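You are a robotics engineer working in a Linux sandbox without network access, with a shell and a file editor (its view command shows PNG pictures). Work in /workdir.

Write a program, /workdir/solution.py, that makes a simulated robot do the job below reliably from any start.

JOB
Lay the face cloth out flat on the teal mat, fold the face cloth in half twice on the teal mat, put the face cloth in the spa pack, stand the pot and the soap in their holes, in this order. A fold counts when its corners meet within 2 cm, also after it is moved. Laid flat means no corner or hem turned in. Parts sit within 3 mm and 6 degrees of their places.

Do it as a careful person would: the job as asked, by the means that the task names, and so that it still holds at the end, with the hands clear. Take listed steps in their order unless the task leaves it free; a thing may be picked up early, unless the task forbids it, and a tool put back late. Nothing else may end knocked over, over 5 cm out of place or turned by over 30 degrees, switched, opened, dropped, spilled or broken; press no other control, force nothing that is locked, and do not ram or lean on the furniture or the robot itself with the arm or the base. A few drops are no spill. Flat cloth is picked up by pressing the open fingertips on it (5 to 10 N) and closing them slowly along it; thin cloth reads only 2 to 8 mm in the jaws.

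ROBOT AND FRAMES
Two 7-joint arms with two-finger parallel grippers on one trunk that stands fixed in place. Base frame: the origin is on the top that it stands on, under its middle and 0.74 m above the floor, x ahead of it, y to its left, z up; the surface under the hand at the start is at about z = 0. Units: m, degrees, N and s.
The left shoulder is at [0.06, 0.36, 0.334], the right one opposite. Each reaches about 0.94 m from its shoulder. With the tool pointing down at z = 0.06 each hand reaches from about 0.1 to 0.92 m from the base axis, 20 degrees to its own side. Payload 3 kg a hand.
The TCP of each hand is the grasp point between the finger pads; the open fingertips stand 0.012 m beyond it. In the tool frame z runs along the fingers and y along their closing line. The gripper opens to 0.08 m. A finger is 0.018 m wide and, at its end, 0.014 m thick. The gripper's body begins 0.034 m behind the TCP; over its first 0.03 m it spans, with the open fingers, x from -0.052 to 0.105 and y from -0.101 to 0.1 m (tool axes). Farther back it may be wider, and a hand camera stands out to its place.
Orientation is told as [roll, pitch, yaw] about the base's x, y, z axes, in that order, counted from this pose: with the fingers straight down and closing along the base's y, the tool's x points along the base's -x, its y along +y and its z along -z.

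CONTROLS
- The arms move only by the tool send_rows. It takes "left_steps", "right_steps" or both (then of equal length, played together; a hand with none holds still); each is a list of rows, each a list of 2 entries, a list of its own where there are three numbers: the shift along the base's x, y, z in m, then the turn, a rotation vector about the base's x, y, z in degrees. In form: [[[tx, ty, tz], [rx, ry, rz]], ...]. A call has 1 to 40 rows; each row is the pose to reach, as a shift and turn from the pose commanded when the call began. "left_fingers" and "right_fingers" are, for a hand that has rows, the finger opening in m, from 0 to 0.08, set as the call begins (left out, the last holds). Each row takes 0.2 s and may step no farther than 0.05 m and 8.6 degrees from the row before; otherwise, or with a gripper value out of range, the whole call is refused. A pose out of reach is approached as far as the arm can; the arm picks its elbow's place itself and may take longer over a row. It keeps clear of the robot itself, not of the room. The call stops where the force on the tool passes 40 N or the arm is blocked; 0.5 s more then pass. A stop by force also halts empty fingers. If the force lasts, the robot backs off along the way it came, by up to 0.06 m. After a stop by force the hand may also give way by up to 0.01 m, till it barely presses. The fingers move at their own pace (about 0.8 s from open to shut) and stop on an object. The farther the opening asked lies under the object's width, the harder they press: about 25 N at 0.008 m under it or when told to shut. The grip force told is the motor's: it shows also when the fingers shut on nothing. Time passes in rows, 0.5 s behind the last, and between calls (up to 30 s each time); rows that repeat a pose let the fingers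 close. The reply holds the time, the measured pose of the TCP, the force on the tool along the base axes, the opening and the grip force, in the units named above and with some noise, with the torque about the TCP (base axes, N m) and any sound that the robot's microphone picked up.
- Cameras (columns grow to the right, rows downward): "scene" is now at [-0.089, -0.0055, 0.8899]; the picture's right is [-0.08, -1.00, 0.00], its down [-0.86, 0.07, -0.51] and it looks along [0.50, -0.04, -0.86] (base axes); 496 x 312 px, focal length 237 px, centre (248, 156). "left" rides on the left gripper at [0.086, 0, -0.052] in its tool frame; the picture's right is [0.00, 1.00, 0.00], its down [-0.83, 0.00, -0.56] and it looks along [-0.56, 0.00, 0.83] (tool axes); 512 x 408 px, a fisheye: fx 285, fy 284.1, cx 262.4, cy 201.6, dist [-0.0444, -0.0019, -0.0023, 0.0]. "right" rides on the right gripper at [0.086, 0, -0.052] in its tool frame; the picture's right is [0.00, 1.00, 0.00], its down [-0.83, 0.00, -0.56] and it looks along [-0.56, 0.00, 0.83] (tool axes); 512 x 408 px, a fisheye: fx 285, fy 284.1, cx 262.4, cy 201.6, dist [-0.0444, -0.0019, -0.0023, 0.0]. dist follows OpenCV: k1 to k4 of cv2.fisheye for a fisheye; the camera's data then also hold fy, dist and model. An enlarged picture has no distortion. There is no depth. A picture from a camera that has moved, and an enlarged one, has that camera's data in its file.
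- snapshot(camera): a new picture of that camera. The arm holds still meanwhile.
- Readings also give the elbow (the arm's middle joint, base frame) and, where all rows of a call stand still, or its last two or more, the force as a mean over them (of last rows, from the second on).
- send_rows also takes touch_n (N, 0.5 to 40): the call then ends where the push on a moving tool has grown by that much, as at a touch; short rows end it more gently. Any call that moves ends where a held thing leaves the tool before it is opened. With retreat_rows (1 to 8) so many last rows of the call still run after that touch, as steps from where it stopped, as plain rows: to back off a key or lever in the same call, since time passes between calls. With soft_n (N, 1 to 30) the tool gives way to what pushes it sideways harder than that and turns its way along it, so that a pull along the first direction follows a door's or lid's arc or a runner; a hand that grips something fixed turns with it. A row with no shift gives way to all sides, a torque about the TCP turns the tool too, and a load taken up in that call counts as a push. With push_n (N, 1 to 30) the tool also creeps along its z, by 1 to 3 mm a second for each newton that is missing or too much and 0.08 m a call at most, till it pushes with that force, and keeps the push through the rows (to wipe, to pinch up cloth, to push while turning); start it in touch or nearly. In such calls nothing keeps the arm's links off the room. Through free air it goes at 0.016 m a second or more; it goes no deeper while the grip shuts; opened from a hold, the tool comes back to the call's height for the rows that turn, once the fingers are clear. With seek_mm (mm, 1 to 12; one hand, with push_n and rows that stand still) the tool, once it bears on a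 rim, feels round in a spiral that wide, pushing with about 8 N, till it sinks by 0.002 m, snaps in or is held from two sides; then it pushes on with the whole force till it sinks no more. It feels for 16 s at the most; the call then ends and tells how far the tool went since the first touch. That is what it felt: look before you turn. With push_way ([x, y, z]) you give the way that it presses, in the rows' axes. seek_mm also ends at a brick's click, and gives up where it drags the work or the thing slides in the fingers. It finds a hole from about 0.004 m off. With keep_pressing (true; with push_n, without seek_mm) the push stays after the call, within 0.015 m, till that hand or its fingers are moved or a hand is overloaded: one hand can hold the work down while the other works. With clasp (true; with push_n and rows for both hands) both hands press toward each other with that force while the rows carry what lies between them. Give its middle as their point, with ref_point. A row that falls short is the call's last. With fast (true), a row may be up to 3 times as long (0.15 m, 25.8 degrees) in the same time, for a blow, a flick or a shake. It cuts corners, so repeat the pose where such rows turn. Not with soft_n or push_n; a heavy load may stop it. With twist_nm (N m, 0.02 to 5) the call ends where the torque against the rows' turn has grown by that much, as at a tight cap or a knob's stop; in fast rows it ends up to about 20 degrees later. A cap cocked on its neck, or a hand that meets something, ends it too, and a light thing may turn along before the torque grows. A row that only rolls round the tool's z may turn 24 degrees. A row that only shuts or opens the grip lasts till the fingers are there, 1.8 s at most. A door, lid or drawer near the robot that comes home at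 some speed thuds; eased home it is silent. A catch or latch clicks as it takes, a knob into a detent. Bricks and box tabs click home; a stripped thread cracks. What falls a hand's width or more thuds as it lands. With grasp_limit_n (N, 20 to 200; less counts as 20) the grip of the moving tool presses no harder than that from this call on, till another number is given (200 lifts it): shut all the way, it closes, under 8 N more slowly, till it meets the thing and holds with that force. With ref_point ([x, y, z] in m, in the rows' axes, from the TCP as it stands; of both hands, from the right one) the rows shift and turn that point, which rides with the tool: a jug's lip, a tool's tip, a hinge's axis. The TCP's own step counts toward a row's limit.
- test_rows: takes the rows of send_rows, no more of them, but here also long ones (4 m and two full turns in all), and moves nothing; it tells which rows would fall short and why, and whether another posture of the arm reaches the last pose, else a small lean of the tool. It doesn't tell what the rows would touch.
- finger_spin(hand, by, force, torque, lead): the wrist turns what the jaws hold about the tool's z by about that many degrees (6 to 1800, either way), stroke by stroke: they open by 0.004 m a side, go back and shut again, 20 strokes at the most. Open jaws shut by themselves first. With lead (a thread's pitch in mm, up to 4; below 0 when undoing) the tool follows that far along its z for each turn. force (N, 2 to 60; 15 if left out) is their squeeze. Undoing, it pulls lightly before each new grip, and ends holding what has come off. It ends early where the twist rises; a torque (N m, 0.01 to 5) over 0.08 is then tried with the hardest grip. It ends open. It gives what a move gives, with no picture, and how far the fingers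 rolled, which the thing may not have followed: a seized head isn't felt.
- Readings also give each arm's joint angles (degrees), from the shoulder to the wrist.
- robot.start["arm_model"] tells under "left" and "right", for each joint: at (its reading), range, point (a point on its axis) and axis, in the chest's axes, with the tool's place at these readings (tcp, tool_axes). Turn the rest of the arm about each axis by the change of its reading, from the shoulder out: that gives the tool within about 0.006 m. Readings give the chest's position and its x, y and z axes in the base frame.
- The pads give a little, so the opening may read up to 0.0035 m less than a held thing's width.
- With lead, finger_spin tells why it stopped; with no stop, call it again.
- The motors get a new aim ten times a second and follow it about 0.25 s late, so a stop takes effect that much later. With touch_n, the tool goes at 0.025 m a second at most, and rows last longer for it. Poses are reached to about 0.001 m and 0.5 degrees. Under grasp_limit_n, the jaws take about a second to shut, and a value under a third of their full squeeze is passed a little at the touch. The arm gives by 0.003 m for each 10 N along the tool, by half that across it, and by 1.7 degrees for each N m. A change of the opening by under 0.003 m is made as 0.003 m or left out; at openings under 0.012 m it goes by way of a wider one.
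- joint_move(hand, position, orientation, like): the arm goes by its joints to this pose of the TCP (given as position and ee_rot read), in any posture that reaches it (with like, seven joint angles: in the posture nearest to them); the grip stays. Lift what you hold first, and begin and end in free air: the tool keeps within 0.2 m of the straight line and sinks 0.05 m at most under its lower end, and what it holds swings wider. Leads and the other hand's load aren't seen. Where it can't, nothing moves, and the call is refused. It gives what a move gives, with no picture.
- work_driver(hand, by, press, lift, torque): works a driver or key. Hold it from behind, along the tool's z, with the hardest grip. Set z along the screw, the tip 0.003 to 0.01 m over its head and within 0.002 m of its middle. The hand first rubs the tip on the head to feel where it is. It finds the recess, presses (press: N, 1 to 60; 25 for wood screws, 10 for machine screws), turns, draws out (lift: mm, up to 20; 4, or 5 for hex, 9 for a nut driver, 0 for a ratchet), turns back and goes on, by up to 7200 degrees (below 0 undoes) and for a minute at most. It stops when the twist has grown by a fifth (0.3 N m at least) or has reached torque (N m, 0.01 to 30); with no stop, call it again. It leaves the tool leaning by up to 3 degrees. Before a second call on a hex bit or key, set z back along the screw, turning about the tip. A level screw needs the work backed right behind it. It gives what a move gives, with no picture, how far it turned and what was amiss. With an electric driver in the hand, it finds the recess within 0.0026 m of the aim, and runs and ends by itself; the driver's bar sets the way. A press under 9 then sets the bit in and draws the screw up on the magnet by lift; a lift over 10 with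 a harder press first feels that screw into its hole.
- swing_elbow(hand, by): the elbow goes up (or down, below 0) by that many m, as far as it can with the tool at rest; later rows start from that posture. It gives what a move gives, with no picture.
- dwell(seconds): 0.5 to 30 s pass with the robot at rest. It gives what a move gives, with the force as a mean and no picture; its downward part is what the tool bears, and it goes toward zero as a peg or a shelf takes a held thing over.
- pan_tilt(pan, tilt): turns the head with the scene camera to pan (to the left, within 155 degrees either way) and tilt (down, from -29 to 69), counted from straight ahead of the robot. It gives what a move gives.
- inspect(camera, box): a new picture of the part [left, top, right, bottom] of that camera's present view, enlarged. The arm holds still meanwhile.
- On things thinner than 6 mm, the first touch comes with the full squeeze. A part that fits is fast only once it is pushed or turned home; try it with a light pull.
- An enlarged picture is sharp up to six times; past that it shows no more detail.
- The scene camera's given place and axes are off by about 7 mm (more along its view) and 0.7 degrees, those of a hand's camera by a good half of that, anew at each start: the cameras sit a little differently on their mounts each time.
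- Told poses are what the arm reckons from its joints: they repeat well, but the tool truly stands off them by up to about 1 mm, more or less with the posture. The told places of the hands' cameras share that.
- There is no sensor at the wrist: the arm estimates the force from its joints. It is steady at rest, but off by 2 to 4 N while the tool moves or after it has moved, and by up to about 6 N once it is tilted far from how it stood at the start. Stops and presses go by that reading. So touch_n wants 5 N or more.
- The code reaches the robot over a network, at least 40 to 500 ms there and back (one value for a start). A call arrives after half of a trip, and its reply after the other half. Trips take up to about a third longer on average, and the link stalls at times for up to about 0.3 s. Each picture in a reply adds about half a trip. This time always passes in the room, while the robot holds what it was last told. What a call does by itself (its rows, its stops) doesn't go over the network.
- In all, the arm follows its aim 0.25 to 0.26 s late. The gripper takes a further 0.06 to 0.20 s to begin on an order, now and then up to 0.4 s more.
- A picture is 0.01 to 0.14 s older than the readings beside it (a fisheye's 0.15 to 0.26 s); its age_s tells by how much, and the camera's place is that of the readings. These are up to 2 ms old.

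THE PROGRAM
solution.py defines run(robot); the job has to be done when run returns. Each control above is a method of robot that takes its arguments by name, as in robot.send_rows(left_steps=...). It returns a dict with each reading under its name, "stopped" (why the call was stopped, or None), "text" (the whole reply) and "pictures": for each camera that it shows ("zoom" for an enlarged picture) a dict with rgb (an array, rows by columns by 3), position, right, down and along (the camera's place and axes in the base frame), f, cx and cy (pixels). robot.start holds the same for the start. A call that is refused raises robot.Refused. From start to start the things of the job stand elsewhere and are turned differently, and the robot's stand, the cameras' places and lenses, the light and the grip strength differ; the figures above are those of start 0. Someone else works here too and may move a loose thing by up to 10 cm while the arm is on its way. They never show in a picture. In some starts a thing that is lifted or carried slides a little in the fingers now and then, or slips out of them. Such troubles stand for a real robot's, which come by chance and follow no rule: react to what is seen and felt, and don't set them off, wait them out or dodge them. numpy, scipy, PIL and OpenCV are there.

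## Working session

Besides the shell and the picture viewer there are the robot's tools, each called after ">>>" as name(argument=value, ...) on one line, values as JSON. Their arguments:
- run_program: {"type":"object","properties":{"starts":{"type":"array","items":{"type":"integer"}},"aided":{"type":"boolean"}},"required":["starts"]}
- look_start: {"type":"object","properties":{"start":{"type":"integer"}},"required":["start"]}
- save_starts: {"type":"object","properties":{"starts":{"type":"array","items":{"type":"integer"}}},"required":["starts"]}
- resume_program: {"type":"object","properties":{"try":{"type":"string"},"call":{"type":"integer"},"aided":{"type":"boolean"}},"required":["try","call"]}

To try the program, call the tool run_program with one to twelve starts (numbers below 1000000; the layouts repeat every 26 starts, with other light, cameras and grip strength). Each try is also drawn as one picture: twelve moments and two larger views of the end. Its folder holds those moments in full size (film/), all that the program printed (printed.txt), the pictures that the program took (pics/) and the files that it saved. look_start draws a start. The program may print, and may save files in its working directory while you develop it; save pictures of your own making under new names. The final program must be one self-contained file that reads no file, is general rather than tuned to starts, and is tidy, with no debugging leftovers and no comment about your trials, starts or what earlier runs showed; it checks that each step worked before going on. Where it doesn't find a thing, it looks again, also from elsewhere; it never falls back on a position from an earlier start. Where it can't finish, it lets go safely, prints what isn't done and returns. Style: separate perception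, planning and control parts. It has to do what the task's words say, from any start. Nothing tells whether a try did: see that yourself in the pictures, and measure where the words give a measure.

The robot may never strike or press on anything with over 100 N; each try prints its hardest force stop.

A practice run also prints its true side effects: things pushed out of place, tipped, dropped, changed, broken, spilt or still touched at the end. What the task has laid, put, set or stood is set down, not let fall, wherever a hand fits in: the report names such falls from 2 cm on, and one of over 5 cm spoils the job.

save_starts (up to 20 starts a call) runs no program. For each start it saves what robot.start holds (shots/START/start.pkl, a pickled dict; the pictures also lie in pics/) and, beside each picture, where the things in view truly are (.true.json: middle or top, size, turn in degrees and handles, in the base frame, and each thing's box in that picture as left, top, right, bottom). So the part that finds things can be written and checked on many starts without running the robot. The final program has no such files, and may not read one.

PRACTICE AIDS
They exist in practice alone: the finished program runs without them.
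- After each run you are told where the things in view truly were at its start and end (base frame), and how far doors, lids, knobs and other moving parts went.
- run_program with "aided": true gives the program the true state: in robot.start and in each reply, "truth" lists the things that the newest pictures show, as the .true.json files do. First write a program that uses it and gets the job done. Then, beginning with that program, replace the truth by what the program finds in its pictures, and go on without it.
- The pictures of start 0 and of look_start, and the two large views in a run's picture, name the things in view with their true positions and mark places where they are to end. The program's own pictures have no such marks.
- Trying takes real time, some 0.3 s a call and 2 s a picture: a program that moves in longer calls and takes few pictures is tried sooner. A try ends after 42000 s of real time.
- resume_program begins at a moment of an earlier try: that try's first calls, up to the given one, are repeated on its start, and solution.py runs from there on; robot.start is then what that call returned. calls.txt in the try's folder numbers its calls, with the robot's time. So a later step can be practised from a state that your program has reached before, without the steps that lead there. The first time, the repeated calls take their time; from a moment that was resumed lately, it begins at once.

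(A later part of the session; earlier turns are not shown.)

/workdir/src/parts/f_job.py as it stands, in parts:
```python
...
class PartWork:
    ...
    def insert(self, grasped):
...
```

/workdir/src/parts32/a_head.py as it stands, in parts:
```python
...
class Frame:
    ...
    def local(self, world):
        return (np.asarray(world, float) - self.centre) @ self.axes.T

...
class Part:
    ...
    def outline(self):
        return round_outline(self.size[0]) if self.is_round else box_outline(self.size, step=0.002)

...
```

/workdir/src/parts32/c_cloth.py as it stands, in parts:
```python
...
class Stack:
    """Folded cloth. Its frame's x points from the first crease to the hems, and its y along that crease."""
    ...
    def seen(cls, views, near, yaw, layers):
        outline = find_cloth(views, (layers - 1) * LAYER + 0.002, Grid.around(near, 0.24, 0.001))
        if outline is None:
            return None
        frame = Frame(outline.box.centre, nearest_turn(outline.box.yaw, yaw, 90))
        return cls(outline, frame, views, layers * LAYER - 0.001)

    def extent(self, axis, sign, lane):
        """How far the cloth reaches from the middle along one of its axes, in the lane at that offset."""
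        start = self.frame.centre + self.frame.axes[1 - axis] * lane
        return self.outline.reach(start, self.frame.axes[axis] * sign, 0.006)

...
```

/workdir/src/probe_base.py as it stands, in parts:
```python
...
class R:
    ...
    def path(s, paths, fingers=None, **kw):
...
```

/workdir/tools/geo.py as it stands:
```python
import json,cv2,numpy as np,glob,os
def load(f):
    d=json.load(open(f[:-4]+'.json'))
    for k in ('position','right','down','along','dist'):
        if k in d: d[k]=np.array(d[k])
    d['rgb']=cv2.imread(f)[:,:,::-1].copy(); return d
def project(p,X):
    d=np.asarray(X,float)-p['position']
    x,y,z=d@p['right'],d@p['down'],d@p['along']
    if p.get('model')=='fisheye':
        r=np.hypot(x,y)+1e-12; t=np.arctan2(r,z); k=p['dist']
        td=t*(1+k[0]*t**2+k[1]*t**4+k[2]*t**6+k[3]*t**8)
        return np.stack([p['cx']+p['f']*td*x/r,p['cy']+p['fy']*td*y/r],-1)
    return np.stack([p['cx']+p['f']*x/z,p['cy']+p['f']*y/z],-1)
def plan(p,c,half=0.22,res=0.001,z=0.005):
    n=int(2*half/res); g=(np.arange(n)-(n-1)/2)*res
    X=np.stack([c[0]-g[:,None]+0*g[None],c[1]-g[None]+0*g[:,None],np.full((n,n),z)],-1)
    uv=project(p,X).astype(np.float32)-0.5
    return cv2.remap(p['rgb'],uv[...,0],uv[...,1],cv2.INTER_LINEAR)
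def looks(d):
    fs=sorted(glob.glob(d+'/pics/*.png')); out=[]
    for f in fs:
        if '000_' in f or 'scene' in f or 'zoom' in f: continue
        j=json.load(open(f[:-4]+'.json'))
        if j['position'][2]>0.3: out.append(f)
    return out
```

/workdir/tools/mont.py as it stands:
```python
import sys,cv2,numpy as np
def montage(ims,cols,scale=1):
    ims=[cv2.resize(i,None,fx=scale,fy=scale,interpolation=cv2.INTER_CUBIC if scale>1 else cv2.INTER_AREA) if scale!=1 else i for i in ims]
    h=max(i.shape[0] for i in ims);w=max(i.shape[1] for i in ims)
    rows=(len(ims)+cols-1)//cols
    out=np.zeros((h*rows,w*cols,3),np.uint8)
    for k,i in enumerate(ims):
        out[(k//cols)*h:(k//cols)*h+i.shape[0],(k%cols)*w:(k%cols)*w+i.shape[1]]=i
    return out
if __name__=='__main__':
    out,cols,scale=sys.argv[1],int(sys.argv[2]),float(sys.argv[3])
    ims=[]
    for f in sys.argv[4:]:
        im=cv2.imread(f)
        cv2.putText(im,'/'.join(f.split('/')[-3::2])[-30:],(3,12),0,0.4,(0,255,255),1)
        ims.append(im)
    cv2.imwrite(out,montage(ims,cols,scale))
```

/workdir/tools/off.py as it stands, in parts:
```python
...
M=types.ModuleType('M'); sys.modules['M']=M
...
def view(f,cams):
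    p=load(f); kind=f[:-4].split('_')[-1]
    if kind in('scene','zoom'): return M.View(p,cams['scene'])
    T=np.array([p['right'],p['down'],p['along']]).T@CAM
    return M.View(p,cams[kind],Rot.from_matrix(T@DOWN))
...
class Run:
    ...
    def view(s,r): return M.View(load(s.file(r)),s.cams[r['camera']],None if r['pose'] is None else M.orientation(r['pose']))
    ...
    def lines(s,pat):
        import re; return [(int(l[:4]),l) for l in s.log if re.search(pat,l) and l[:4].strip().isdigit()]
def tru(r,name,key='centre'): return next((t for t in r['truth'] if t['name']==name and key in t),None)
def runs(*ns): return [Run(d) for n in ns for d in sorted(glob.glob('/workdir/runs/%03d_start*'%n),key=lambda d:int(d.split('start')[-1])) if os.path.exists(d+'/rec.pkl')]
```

```bash
cd /workdir; cat > /tmp/g.py <<'EOF'
import sys,re; sys.path.insert(0,'/workdir/tools')
from off import *
mm=lambda v:np.round(np.asarray(v)*1000,1).tolist(); D=[]
for R in runs(31,32,34,35):
    for n,l in R.lines('RES fold1'):
        rs=[r for r in R.rec if r['n']<=n and r['control']=='snapshot'][-2:]; t=next((tru(r,'face cloth') for r in rs if tru(r,'face cloth')),None)
        if not t or rs[0]['camera']==rs[1]['camera']: continue
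        way=1 if '031' in R.d else -1; q=np.array(t['own_corners']); s=M.Stack.seen([R.view(r) for r in rs],np.array(t['centre'][:2]),0 if way==1 else 180,2)
        loc=s.frame.local(q[:,:2]); o=[]
        if s.outline.size[0]<0.28 or s.outline.size[1]>0.19: continue
        for sd in(1,-1):
            i=np.flatnonzero(loc[:,1]*sd>0.08)
            if len(i)!=2: break
            i=i[np.argsort(q[i,2])]; e=loc[i[0]]-loc[i[1]]; w=np.mean([s.extent(0,1,sd*l)+s.extent(0,-1,sd*l) for l in(0.10,0.125)]); o.append((w,e[0],e[1],q[i[1],2]-q[i[0],2]))
        if len(o)==2: D+=o; print(R.d[-12:],*['w %.1f x %.1f y %.1f dz %.1f |'%tuple(np.array(x)*1000) for x in o],'mid w %.1f'%(1000*np.mean([s.extent(0,1,l)+s.extent(0,-1,l) for l in(-.05,0,.05)])),'len',mm(s.outline.size[0]))
D=np.array(D)*1000; k=(D[:,1]<-2)&(D[:,1]>-30); p=np.polyfit(D[k,0],D[k,1],1); print(p,np.std(np.polyval(p,D[k,0])-D[k,1]),np.std(D[k,1]),k.sum())
EOF
python3 /tmp/g.py; grep -h -E "STR|LAY (ready|stowed)" runs/035_start*/log.txt | cut -c13-150
```

```text
/031_start78 w 149.9 x 11.0 y -6.0 dz 2.0 | w 153.2 x -12.0 y 6.0 dz 4.0 | mid w 154.4 len 309.9
/031_start78 w 149.7 x -12.0 y -3.0 dz 0.0 | w 147.3 x 1.0 y -4.0 dz 10.0 | mid w 151.3 len 307.0
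/031_start79 w 150.5 x -9.9 y 4.2 dz 7.0 | w 151.8 x -12.0 y 1.2 dz 3.0 | mid w 155.6 len 307.1
/031_start79 w 148.9 x -6.7 y -12.1 dz 3.0 | w 147.3 x -10.8 y -11.2 dz 10.0 | mid w 147.0 len 313.9
/031_start80 w 145.6 x 5.5 y 10.3 dz 17.0 | w 148.4 x 1.7 y 7.1 dz 5.0 | mid w 151.9 len 308.5
/031_start80 w 146.1 x -5.9 y -12.0 dz 5.0 | w 149.0 x -9.9 y -10.1 dz 3.0 | mid w 146.2 len 311.9
/031_start81 w 149.9 x -5.0 y -6.0 dz 5.0 | w 148.8 x -9.0 y -12.0 dz 5.0 | mid w 151.2 len 311.5
/031_start81 w 150.1 x -8.6 y -11.3 dz 3.0 | w 149.3 x -5.5 y -12.2 dz 4.0 | mid w 151.3 len 314.7
/031_start82 w 149.5 x -4.1 y 7.0 dz 3.0 | w 151.7 x -13.0 y 3.9 dz 0.0 | mid w 153.4 len 310.1
/031_start83 w 146.5 x 5.9 y 4.1 dz 6.0 | w 151.7 x -13.2 y 6.7 dz 0.0 | mid w 151.8 len 308.8
/031_start83 w 151.9 x -7.1 y -15.0 dz 6.0 | w 150.2 x -9.0 y -12.0 dz 4.0 | mid w 157.0 len 312.4
/031_start84 w 150.7 x -7.0 y 0.0 dz 4.0 | w 147.6 x -5.0 y -3.0 dz 4.0 | mid w 151.3 len 307.4
/031_start84 w 147.5 x -13.4 y 22.3 dz 3.0 | w 152.5 x -19.7 y -26.5 dz 0.0 | mid w 149.6 len 322.2
/031_start85 w 148.9 x -9.1 y 15.4 dz 1.0 | w 143.5 x -3.9 y 12.8 dz 2.0 | mid w 148.4 len 313.4
/031_start86 w 151.1 x 20.0 y -4.2 dz 4.0 | w 153.6 x -9.0 y 4.1 dz 4.0 | mid w 155.7 len 308.1
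/031_start86 w 149.5 x 0.2 y 7.0 dz 6.0 | w 150.0 x -0.9 y 6.0 dz 7.0 | mid w 151.3 len 311.4
/031_start87 w 150.6 x -10.0 y 8.0 dz 0.0 | w 146.7 x 2.0 y 10.0 dz 4.0 | mid w 152.2 len 311.7
/031_start87 w 148.1 x 0.1 y 5.0 dz 7.0 | w 150.2 x -6.0 y 4.1 dz 6.0 | mid w 151.0 len 311.5
/031_start88 w 150.5 x 19.0 y -6.0 dz 8.0 | w 153.5 x -11.0 y 9.0 dz 4.0 | mid w 157.5 len 308.1
/031_start88 w 150.2 x -10.9 y 10.1 dz 6.0 | w 149.2 x -9.9 y 12.1 dz 2.0 | mid w 145.5 len 313.1
/031_start88 w 147.8 x 1.9 y 7.0 dz 5.0 | w 146.2 x -4.2 y 10.9 dz 3.0 | mid w 148.5 len 311.4
/031_start90 w 150.2 x -6.8 y 10.1 dz 4.0 | w 145.5 x 9.2 y 8.8 dz 6.0 | mid w 151.6 len 308.9
/031_start90 w 148.7 x -14.0 y -6.1 dz 4.0 | w 146.1 x -5.0 y -6.0 dz 4.0 | mid w 146.4 len 310.0
032_start104 w 154.4 x 26.0 y -15.0 dz 2.0 | w 150.5 x -7.0 y 14.0 dz 2.0 | mid w 150.6 len 314.0
032_start104 w 155.2 x 26.2 y -14.6 dz 2.0 | w 150.9 x -7.2 y 14.4 dz 2.0 | mid w 151.0 len 315.6
032_start105 w 148.4 x -12.0 y 3.0 dz 1.0 | w 150.1 x -10.0 y 4.0 dz 1.0 | mid w 146.3 len 307.0
032_start105 w 148.6 x -12.2 y 4.6 dz 2.0 | w 151.1 x -11.2 y 4.6 dz 1.0 | mid w 146.1 len 311.1
032_start106 w 149.5 x -9.0 y 6.0 dz 6.0 | w 150.6 x -11.0 y 7.0 dz 3.0 | mid w 145.7 len 310.5
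032_start106 w 149.8 x -8.2 y 7.8 dz 6.0 | w 150.8 x -10.1 y 5.8 dz 2.0 | mid w 146.4 len 313.6
032_start107 w 149.8 x -11.0 y 4.0 dz 4.0 | w 149.5 x -12.0 y 4.0 dz 1.0 | mid w 146.6 len 307.4
032_start108 w 148.0 x -7.0 y 8.0 dz 6.0 | w 150.0 x -11.0 y 7.0 dz 2.0 | mid w 145.8 len 308.5
032_start108 w 148.2 x -6.3 y 7.8 dz 6.0 | w 150.4 x -11.3 y 6.6 dz 2.0 | mid w 147.0 len 312.4
032_start109 w 150.2 x 12.9 y 9.1 dz 0.0 | w 147.8 x -10.9 y -7.1 dz 0.0 | mid w 146.8 len 310.1
032_start109 w 150.6 x 13.1 y 8.8 dz 0.0 | w 148.7 x -10.1 y -7.9 dz 0.0 | mid w 147.6 len 313.0
032_start110 w 148.1 x -8.1 y 3.8 dz 2.0 | w 150.7 x -11.1 y 5.8 dz 1.0 | mid w 145.3 len 308.5
032_start110 w 148.1 x -7.2 y 3.7 dz 2.0 | w 151.4 x -11.2 y 5.5 dz 1.0 | mid w 145.9 len 310.7
032_start112 w 151.7 x -10.9 y -8.1 dz 4.0 | w 150.7 x -6.0 y -7.0 dz 5.0 | mid w 156.2 len 312.1
032_start112 w 151.1 x -11.9 y -7.2 dz 4.0 | w 151.1 x -5.8 y -8.1 dz 5.0 | mid w 155.4 len 310.1
032_start113 w 148.5 x -9.1 y 5.9 dz 5.0 | w 149.7 x -11.1 y 6.8 dz 1.0 | mid w 145.4 len 311.0
032_start113 w 147.4 x -8.0 y 6.0 dz 6.0 | w 150.9 x -11.0 y 8.0 dz 2.0 | mid w 146.3 len 313.4
032_start114 w 149.1 x -10.0 y 6.0 dz 5.0 | w 148.6 x 10.0 y -8.0 dz 0.0 | mid w 146.0 len 310.9
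032_start114 w 149.9 x -9.1 y 5.9 dz 5.0 | w 149.5 x 10.1 y -8.9 dz 0.0 | mid w 146.3 len 308.4
032_start116 w 149.4 x -8.0 y 5.9 dz 2.0 | w 151.0 x 12.1 y -6.9 dz 0.0 | mid w 146.0 len 308.8
034_start130 w 147.6 x -10.8 y 16.2 dz 3.0 | w 149.6 x 7.8 y -17.1 dz 0.0 | mid w 144.6 len 318.2
034_start131 w 146.8 x 13.1 y -16.9 dz 1.0 | w 147.0 x 5.1 y -19.0 dz 0.0 | mid w 145.3 len 316.0
034_start132 w 147.1 x -7.2 y 22.9 dz 6.0 | w 143.6 x -5.8 y -20.0 dz 0.0 | mid w 146.1 len 320.0
034_start133 w 147.8 x 2.6 y 19.1 dz 0.0 | w 144.6 x -11.6 y -18.3 dz 7.0 | mid w 144.5 len 320.3
034_start134 w 147.0 x -8.2 y 16.9 dz 3.0 | w 150.0 x -11.3 y 18.8 dz 12.0 | mid w 146.6 len 318.0
034_start135 w 149.3 x -48.8 y -26.4 dz 16.0 | w 152.3 x -6.5 y 9.7 dz 8.0 | mid w 152.6 len 298.1
034_start136 w 146.4 x -5.3 y 16.9 dz 3.0 | w 150.1 x -4.3 y 16.9 dz 0.0 | mid w 150.6 len 318.9
034_start137 w 148.4 x 13.1 y -12.9 dz 0.0 | w 150.5 x 10.1 y -18.0 dz 0.0 | mid w 145.7 len 315.6
034_start138 w 148.8 x -10.0 y 18.0 dz 5.0 | w 145.8 x 1.0 y -19.0 dz 0.0 | mid w 146.0 len 320.0
034_start139 w 147.0 x -11.9 y 15.1 dz 3.0 | w 150.0 x 7.9 y -16.1 dz 0.0 | mid w 145.5 len 318.2
034_start140 w 148.5 x -12.0 y 13.0 dz 4.0 | w 150.7 x 12.0 y -18.0 dz 0.0 | mid w 146.5 len 315.9
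034_start142 w 148.7 x -11.0 y 11.0 dz 1.0 | w 150.1 x 12.1 y -14.0 dz 0.0 | mid w 146.3 len 312.0
035_start156 w 149.4 x -10.0 y 5.0 dz 4.0 | w 151.8 x -11.0 y 8.0 dz 2.0 | mid w 146.2 len 312.0
035_start157 w 147.4 x -5.1 y 5.9 dz 5.0 | w 148.0 x -7.1 y 8.9 dz 2.0 | mid w 146.5 len 310.3
035_start158 w 147.6 x -11.0 y 11.0 dz 4.0 | w 150.7 x 10.1 y -14.0 dz 0.0 | mid w 146.9 len 315.4
035_start160 w 146.4 x -6.1 y 13.0 dz 4.0 | w 147.6 x -6.1 y 14.0 dz 2.0 | mid w 145.0 len 314.0
035_start161 w 148.5 x -10.2 y 10.9 dz 2.0 | w 145.2 x -1.2 y 12.0 dz 4.0 | mid w 144.7 len 315.1
035_start164 w 148.1 x -10.0 y 8.0 dz 4.0 | w 151.5 x -11.0 y 9.0 dz 1.0 | mid w 147.7 len 313.9
035_start166 w 149.7 x -9.1 y 7.9 dz 7.0 | w 148.5 x -7.1 y 11.9 dz 3.0 | mid w 147.6 len 312.8
035_start168 w 148.6 x -12.9 y 13.1 dz 5.0 | w 148.8 x -2.9 y 15.0 dz 1.0 | mid w 147.7 len 314.8
[-0.51872683 68.29432278] 2.6266767647526015 2.812378028907141 93
STR final                  3012 top 17 side 1 bottom [65, 1] moving [-10, 5] still [-11, 8]
LAY ready   top 35 at [70, 70] x [-10, 0, 0, 4] u [-4, 0, -2, -8] z [3, 4, 14, 33] S 14
LAY stowed  top 45 at [80, 56] x [-14, 0, -4, -5] u [-2, 0, 12, -4] z [7, 7, 13, 25] S 17
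STR final                  3012 top 16 side 1 bottom [67, 1] moving [-5, 6] still [-7, 9]
LAY ready   top 60 at [68, 68] x [-8, 0, 2, 6] u [-7, 0, 3, -69] z [3, 6, 45, 27] S 72
STR final                  3012 top 16 side 1 bottom [65, 4] moving [-11, 11] still [-10, 14]
LAY ready   top 38 at [75, 80] x [-11, 0, 1, -6] u [-12, 0, 1, -10] z [3, 4, 16, 22] S 18
LAY stowed  top 45 at [75, 72] x [-18, 0, -1, -1] u [-4, 0, 0, -17] z [7, 7, 17, 23] S 21
STR final                  3012 top 17 side 1 bottom [67, 6] moving [-6, 13] still [-6, 14]
LAY ready   top 34 at [72, 74] x [-7, 0, 3, 4] u [-13, 0, 1, -8] z [3, 5, 13, 19] S 17
LAY stowed  top 41 at [77, 69] x [-16, 0, -1, -1] u [-2, 0, -2, -17] z [7, 7, 17, 22] S 22
STR final                  3012 top 19 side 1 bottom [66, 5] moving [-10, 11] still [-1, 12]
LAY ready   top 32 at [74, 78] x [-2, 0, 0, -4] u [-11, 0, 0, -11] z [3, 6, 15, 21] S 12
LAY stowed  top 43 at [83, 68] x [-12, 0, -11, -10] u [1, 0, 2, -14] z [8, 9, 21, 25] S 18
STR final                  3012 top 17 side 1 bottom [64, 3] moving [-10, 8] still [-11, 9]
LAY ready   top 50 at [72, 66] x [-11, 0, -3, 3] u [-6, 0, 0, -61] z [3, 5, 48, 31] S 62
STR final                  3012 top 18 side 1 bottom [67, 4] moving [-9, 8] still [-7, 12]
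LAY ready   top 33 at [76, 71] x [-8, 0, -2, -5] u [-10, 0, 7, -5] z [3, 6, 17, 21] S 18
LAY stowed  top 45 at [81, 60] x [-15, 0, -6, -9] u [-5, 0, 8, -6] z [7, 7, 19, 23] S 16
STR final                  3012 top 17 side 1 bottom [66, 6] moving [-13, 13] still [-3, 15]
LAY ready   top 49 at [70, 77] x [-4, 0, 3, 0] u [-14, 0, -3, -13] z [3, 5, 36, 37] S 14
LAY stowed  top 46 at [77, 69] x [-20, 0, -1, -7] u [-3, 0, -1, -16] z [7, 7, 16, 24] S 21
```

```bash
cd /workdir; for d in runs/032_start*; do echo "== $d $(grep -h 'VAR fold1' $d/log.txt | cut -c23-28)"; grep -h -E "STR final|LAY (turned|ready|stowed)" $d/log.txt | cut -c13-150; done; sed -n 80,100p src/x32.py; grep -h -E "HNG|LAY (ready|stowed)" runs/035_start{156,158,160,168}/log.txt | cut -c13-150
```

```text
== runs/032_start104 3012 s
STR final   3012 top 17 side 1 bottom [60, 7] moving [-26, 15] still [-7, 14]
LAY turned  top 37 at [82, 80] x [-8, 0, -1, -28] u [-13, 0, -1, -9] z [3, 5, 16, 21] S 29
LAY ready   top 36 at [82, 79] x [-8, 0, -2, -28] u [-13, 0, -1, -8] z [3, 5, 16, 21] S 29
LAY stowed  top 45 at [82, 78] x [-21, 0, -2, -24] u [-5, 0, -3, -20] z [7, 7, 17, 26] S 31
== runs/032_start105 3012 s
STR final   3012 top 17 side 1 bottom [64, -2] moving [-12, 5] still [-11, 5]
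LAY turned  top 55 at [76, 78] x [-11, 0, 3, -9] u [-4, 0, 0, -72] z [3, 5, 16, 47] S 73
LAY ready   top 36 at [76, 77] x [-11, 0, 3, 1] u [-3, 0, 1, -16] z [3, 5, 14, 20] S 17
LAY stowed  top 45 at [76, 70] x [-12, 0, -1, -2] u [-6, 0, 0, -19] z [7, 9, 19, 24] S 19
== runs/032_start106 3012 s
STR final   3012 top 16 side 1 bottom [66, 1] moving [-8, 8] still [-10, 6]
LAY turned  top 63 at [74, 72] x [-11, 0, 0, -4] u [-6, 0, 4, -76] z [3, 6, 14, 32] S 80
LAY ready   top 33 at [74, 69] x [-11, 0, -1, -2] u [-6, 0, 5, -1] z [3, 6, 13, 21] S 15
LAY stowed  top 44 at [78, 63] x [-13, 0, -6, -8] u [-4, 0, 15, -1] z [7, 9, 18, 27] S 20
== runs/032_start107 3012 s
STR final   3012 top 16 side 1 bottom [63, 1] moving [-11, 4] still [-12, 4]
LAY turned  top 36 at [74, 77] x [-10, 0, 1, -3] u [-3, 0, 1, -16] z [3, 5, 14, 21] S 17
LAY ready   top 35 at [76, 78] x [-11, 0, 0, -3] u [-4, 0, 0, -17] z [3, 5, 14, 21] S 17
LAY stowed  top 43 at [77, 74] x [-12, 0, -4, -11] u [0, 0, -1, -16] z [7, 10, 19, 25] S 19
== runs/032_start108 3012 s
STR final   3012 top 16 side 1 bottom [66, 0] moving [-6, 8] still [-11, 7]
LAY turned  top 35 at [71, 75] x [-11, 0, 7, 6] u [-7, 0, 2, -10] z [3, 5, 14, 19] S 20
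LAY ready   top 32 at [71, 76] x [-11, 0, 6, 7] u [-7, 0, 1, -12] z [3, 5, 13, 19] S 19
== runs/032_start109 2301 s
STR final   2301 top 17 side -1 bottom [63, 1] moving [-10, 8] still [-13, 9]
LAY turned  top 37 at [73, 80] x [-12, 0, 1, -2] u [-7, 0, -5, -18] z [3, 3, 20, 22] S 18
LAY ready   top 36 at [75, 73] x [-14, 0, 0, -2] u [-3, 0, -1, -14] z [3, 4, 18, 22] S 16
LAY stowed  top 51 at [80, 71] x [-18, 0, -8, -7] u [-4, 0, -3, -17] z [7, 7, 22, 25] S 18
== runs/032_start110 3012 s
STR final   3012 top 17 side 1 bottom [65, -1] moving [-7, 4] still [-11, 6]
LAY turned  top 57 at [64, 78] x [-11, 0, 14, 2] u [-5, 0, -61, -79] z [3, 4, 36, 29] S 79
LAY ready   top 33 at [73, 71] x [-12, 0, 3, 3] u [-5, 0, 10, -9] z [3, 4, 19, 20] S 21
LAY stowed  top 50 at [76, 64] x [-9, 0, -4, -2] u [-6, 0, 15, -6] z [7, 10, 24, 25] S 21
== runs/032_start111 
== runs/032_start112 0321 s
STR final   0321 top 17 side -1 bottom [60, 7] moving [-6, 8] still [-12, 7]
LAY turned  top 35 at [69, 74] x [-12, 0, -1, -5] u [-7, 0, 0, -26] z [3, 8, 14, 30] S 26
LAY ready   top 33 at [66, 80] x [-11, 0, -1, 0] u [-7, 0, 0, -22] z [3, 8, 14, 26] S 22
LAY stowed  top 50 at [71, 75] x [-15, 0, -3, 2] u [-4, 0, 2, -27] z [7, 8, 18, 29] S 29
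== runs/032_start113 3012 s
STR final   3012 top 17 side 1 bottom [67, 2] moving [-8, 6] still [-11, 8]
LAY turned  top 58 at [74, 79] x [-12, 0, 3, -2] u [-7, 0, -1, -76] z [3, 5, 14, 37] S 76
LAY ready   top 35 at [72, 79] x [-12, 0, 3, 2] u [-7, 0, -1, -14] z [3, 5, 13, 19] S 16
LAY stowed  top 40 at [81, 69] x [-18, 0, -4, -7] u [4, 0, 1, -13] z [8, 7, 18, 24] S 20
== runs/032_start114 3012 s
STR final   3012 top 16 side 1 bottom [63, 4] moving [-9, 6] still [-10, 9]
LAY turned  top 59 at [73, 74] x [-12, 0, 0, -8] u [-7, 0, 1, -79] z [3, 4, 16, 37] S 80
LAY ready   top 35 at [73, 75] x [-12, 0, -2, -4] u [-7, 0, 2, -11] z [3, 5, 12, 20] S 14
LAY stowed  top 40 at [80, 75] x [-16, 0, -7, -12] u [3, 0, 1, -14] z [7, 7, 19, 26] S 18
== runs/032_start116 3012 s
STR final   3012 top 17 side 1 bottom [64, 2] moving [-8, 6] still [-12, 7]
LAY turned  top 36 at [74, 80] x [-12, 0, 2, 0] u [-6, 0, -4, -19] z [3, 3, 20, 23] S 19
LAY ready   top 35 at [75, 82] x [-13, 0, 1, 0] u [-7, 0, -4, -19] z [3, 3, 18, 21] S 19
        LO.corners(square, {'left': -side}); A.look('left')
        square_strokes(self, square, side, k, 8 if k % 3 else 3)
        self.pack = LO.pack(); square = LO.stack(square.frame.centre, square.frame.yaw, 4)
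        if log_square('ready', square.frame, side) < 0.04 and A.state['t'] < 400:
            LO.corners(square, {'left': -side})
            square = self.stow(square, side, 0.015, 0.038, 0); log_square('stowed', square.frame, side); LO.corners(square, {'left': -side})
    except Setback:
        self.set_down()
ClothWork.carry_out = x_carry_out
PartWork.carry_out = lambda self: None
ClothWork.restore_tray = lambda self: None
LAY ready   top 35 at [70, 70] x [-10, 0, 0, 4] u [-4, 0, -2, -8] z [3, 4, 14, 33] S 14
HNG pinched w 15.6 x [23, 35, 37, 30] u [72, 77, 83, 60] z [-23, -22, -16, 14]
HNG hung    w 14.6 x [34, 44, 44, 43] u [-23, -9, -4, 31] z [-93, -92, -95, -72]
HNG rim     w 14.6 x [40, 52, 51, 47] u [24, 32, 41, 39] z [-74, -81, -83, -64]
HNG drawn   w 14.6 x [42, 56, 57, 53] u [61, 60, 71, 54] z [-28, -28, -21, -4]
LAY stowed  top 45 at [80, 56] x [-14, 0, -4, -5] u [-2, 0, 12, -4] z [7, 7, 13, 25] S 17
LAY ready   top 38 at [75, 80] x [-11, 0, 1, -6] u [-12, 0, 1, -10] z [3, 4, 16, 22] S 18
HNG pinched w 16.6 x [31, 43, 45, 37] u [73, 84, 84, 70] z [-20, -20, -4, 0]
HNG hung    w 14.4 x [38, 53, 54, 54] u [-11, -11, 9, 20] z [-106, -101, -95, -68]
HNG rim     w 14.4 x [44, 58, 58, 55] u [27, 29, 40, 34] z [-97, -95, -84, -63]
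HNG drawn   w 14.4 x [50, 68, 68, 61] u [70, 69, 69, 53] z [-28, -28, -18, -12]
LAY stowed  top 45 at [75, 72] x [-18, 0, -1, -1] u [-4, 0, 0, -17] z [7, 7, 17, 23] S 21
LAY ready   top 34 at [72, 74] x [-7, 0, 3, 4] u [-13, 0, 1, -8] z [3, 5, 13, 19] S 17
HNG pinched w 20.8 x [22, 30, 35, 36] u [75, 86, 85, 73] z [-20, -18, -6, -2]
HNG hung    w 14.6 x [34, 49, 48, 45] u [-14, -1, 15, 23] z [-106, -99, -93, -73]
HNG rim     w 14.6 x [34, 50, 49, 45] u [25, 29, 38, 38] z [-104, -96, -86, -68]
HNG drawn   w 14.3 x [46, 63, 62, 56] u [75, 72, 70, 57] z [-26, -26, -16, -10]
LAY stowed  top 41 at [77, 69] x [-16, 0, -1, -1] u [-2, 0, -2, -17] z [7, 7, 17, 22] S 22
LAY ready   top 49 at [70, 77] x [-4, 0, 3, 0] u [-14, 0, -3, -13] z [3, 5, 36, 37] S 14
HNG pinched w 14.3 x [29, 36, 39, 35] u [69, 81, 85, 65] z [-20, -19, -10, -2]
HNG hung    w 13.3 x [37, 51, 50, 44] u [3, 3, 14, 21] z [-106, -100, -93, -73]
HNG rim     w 13.3 x [38, 54, 54, 47] u [30, 30, 37, 34] z [-100, -94, -86, -68]
HNG drawn   w 13.3 x [49, 68, 68, 57] u [69, 64, 63, 54] z [-27, -27, -18, -10]
LAY stowed  top 46 at [77, 69] x [-20, 0, -1, -7] u [-3, 0, -1, -16] z [7, 7, 16, 24] S 21
```

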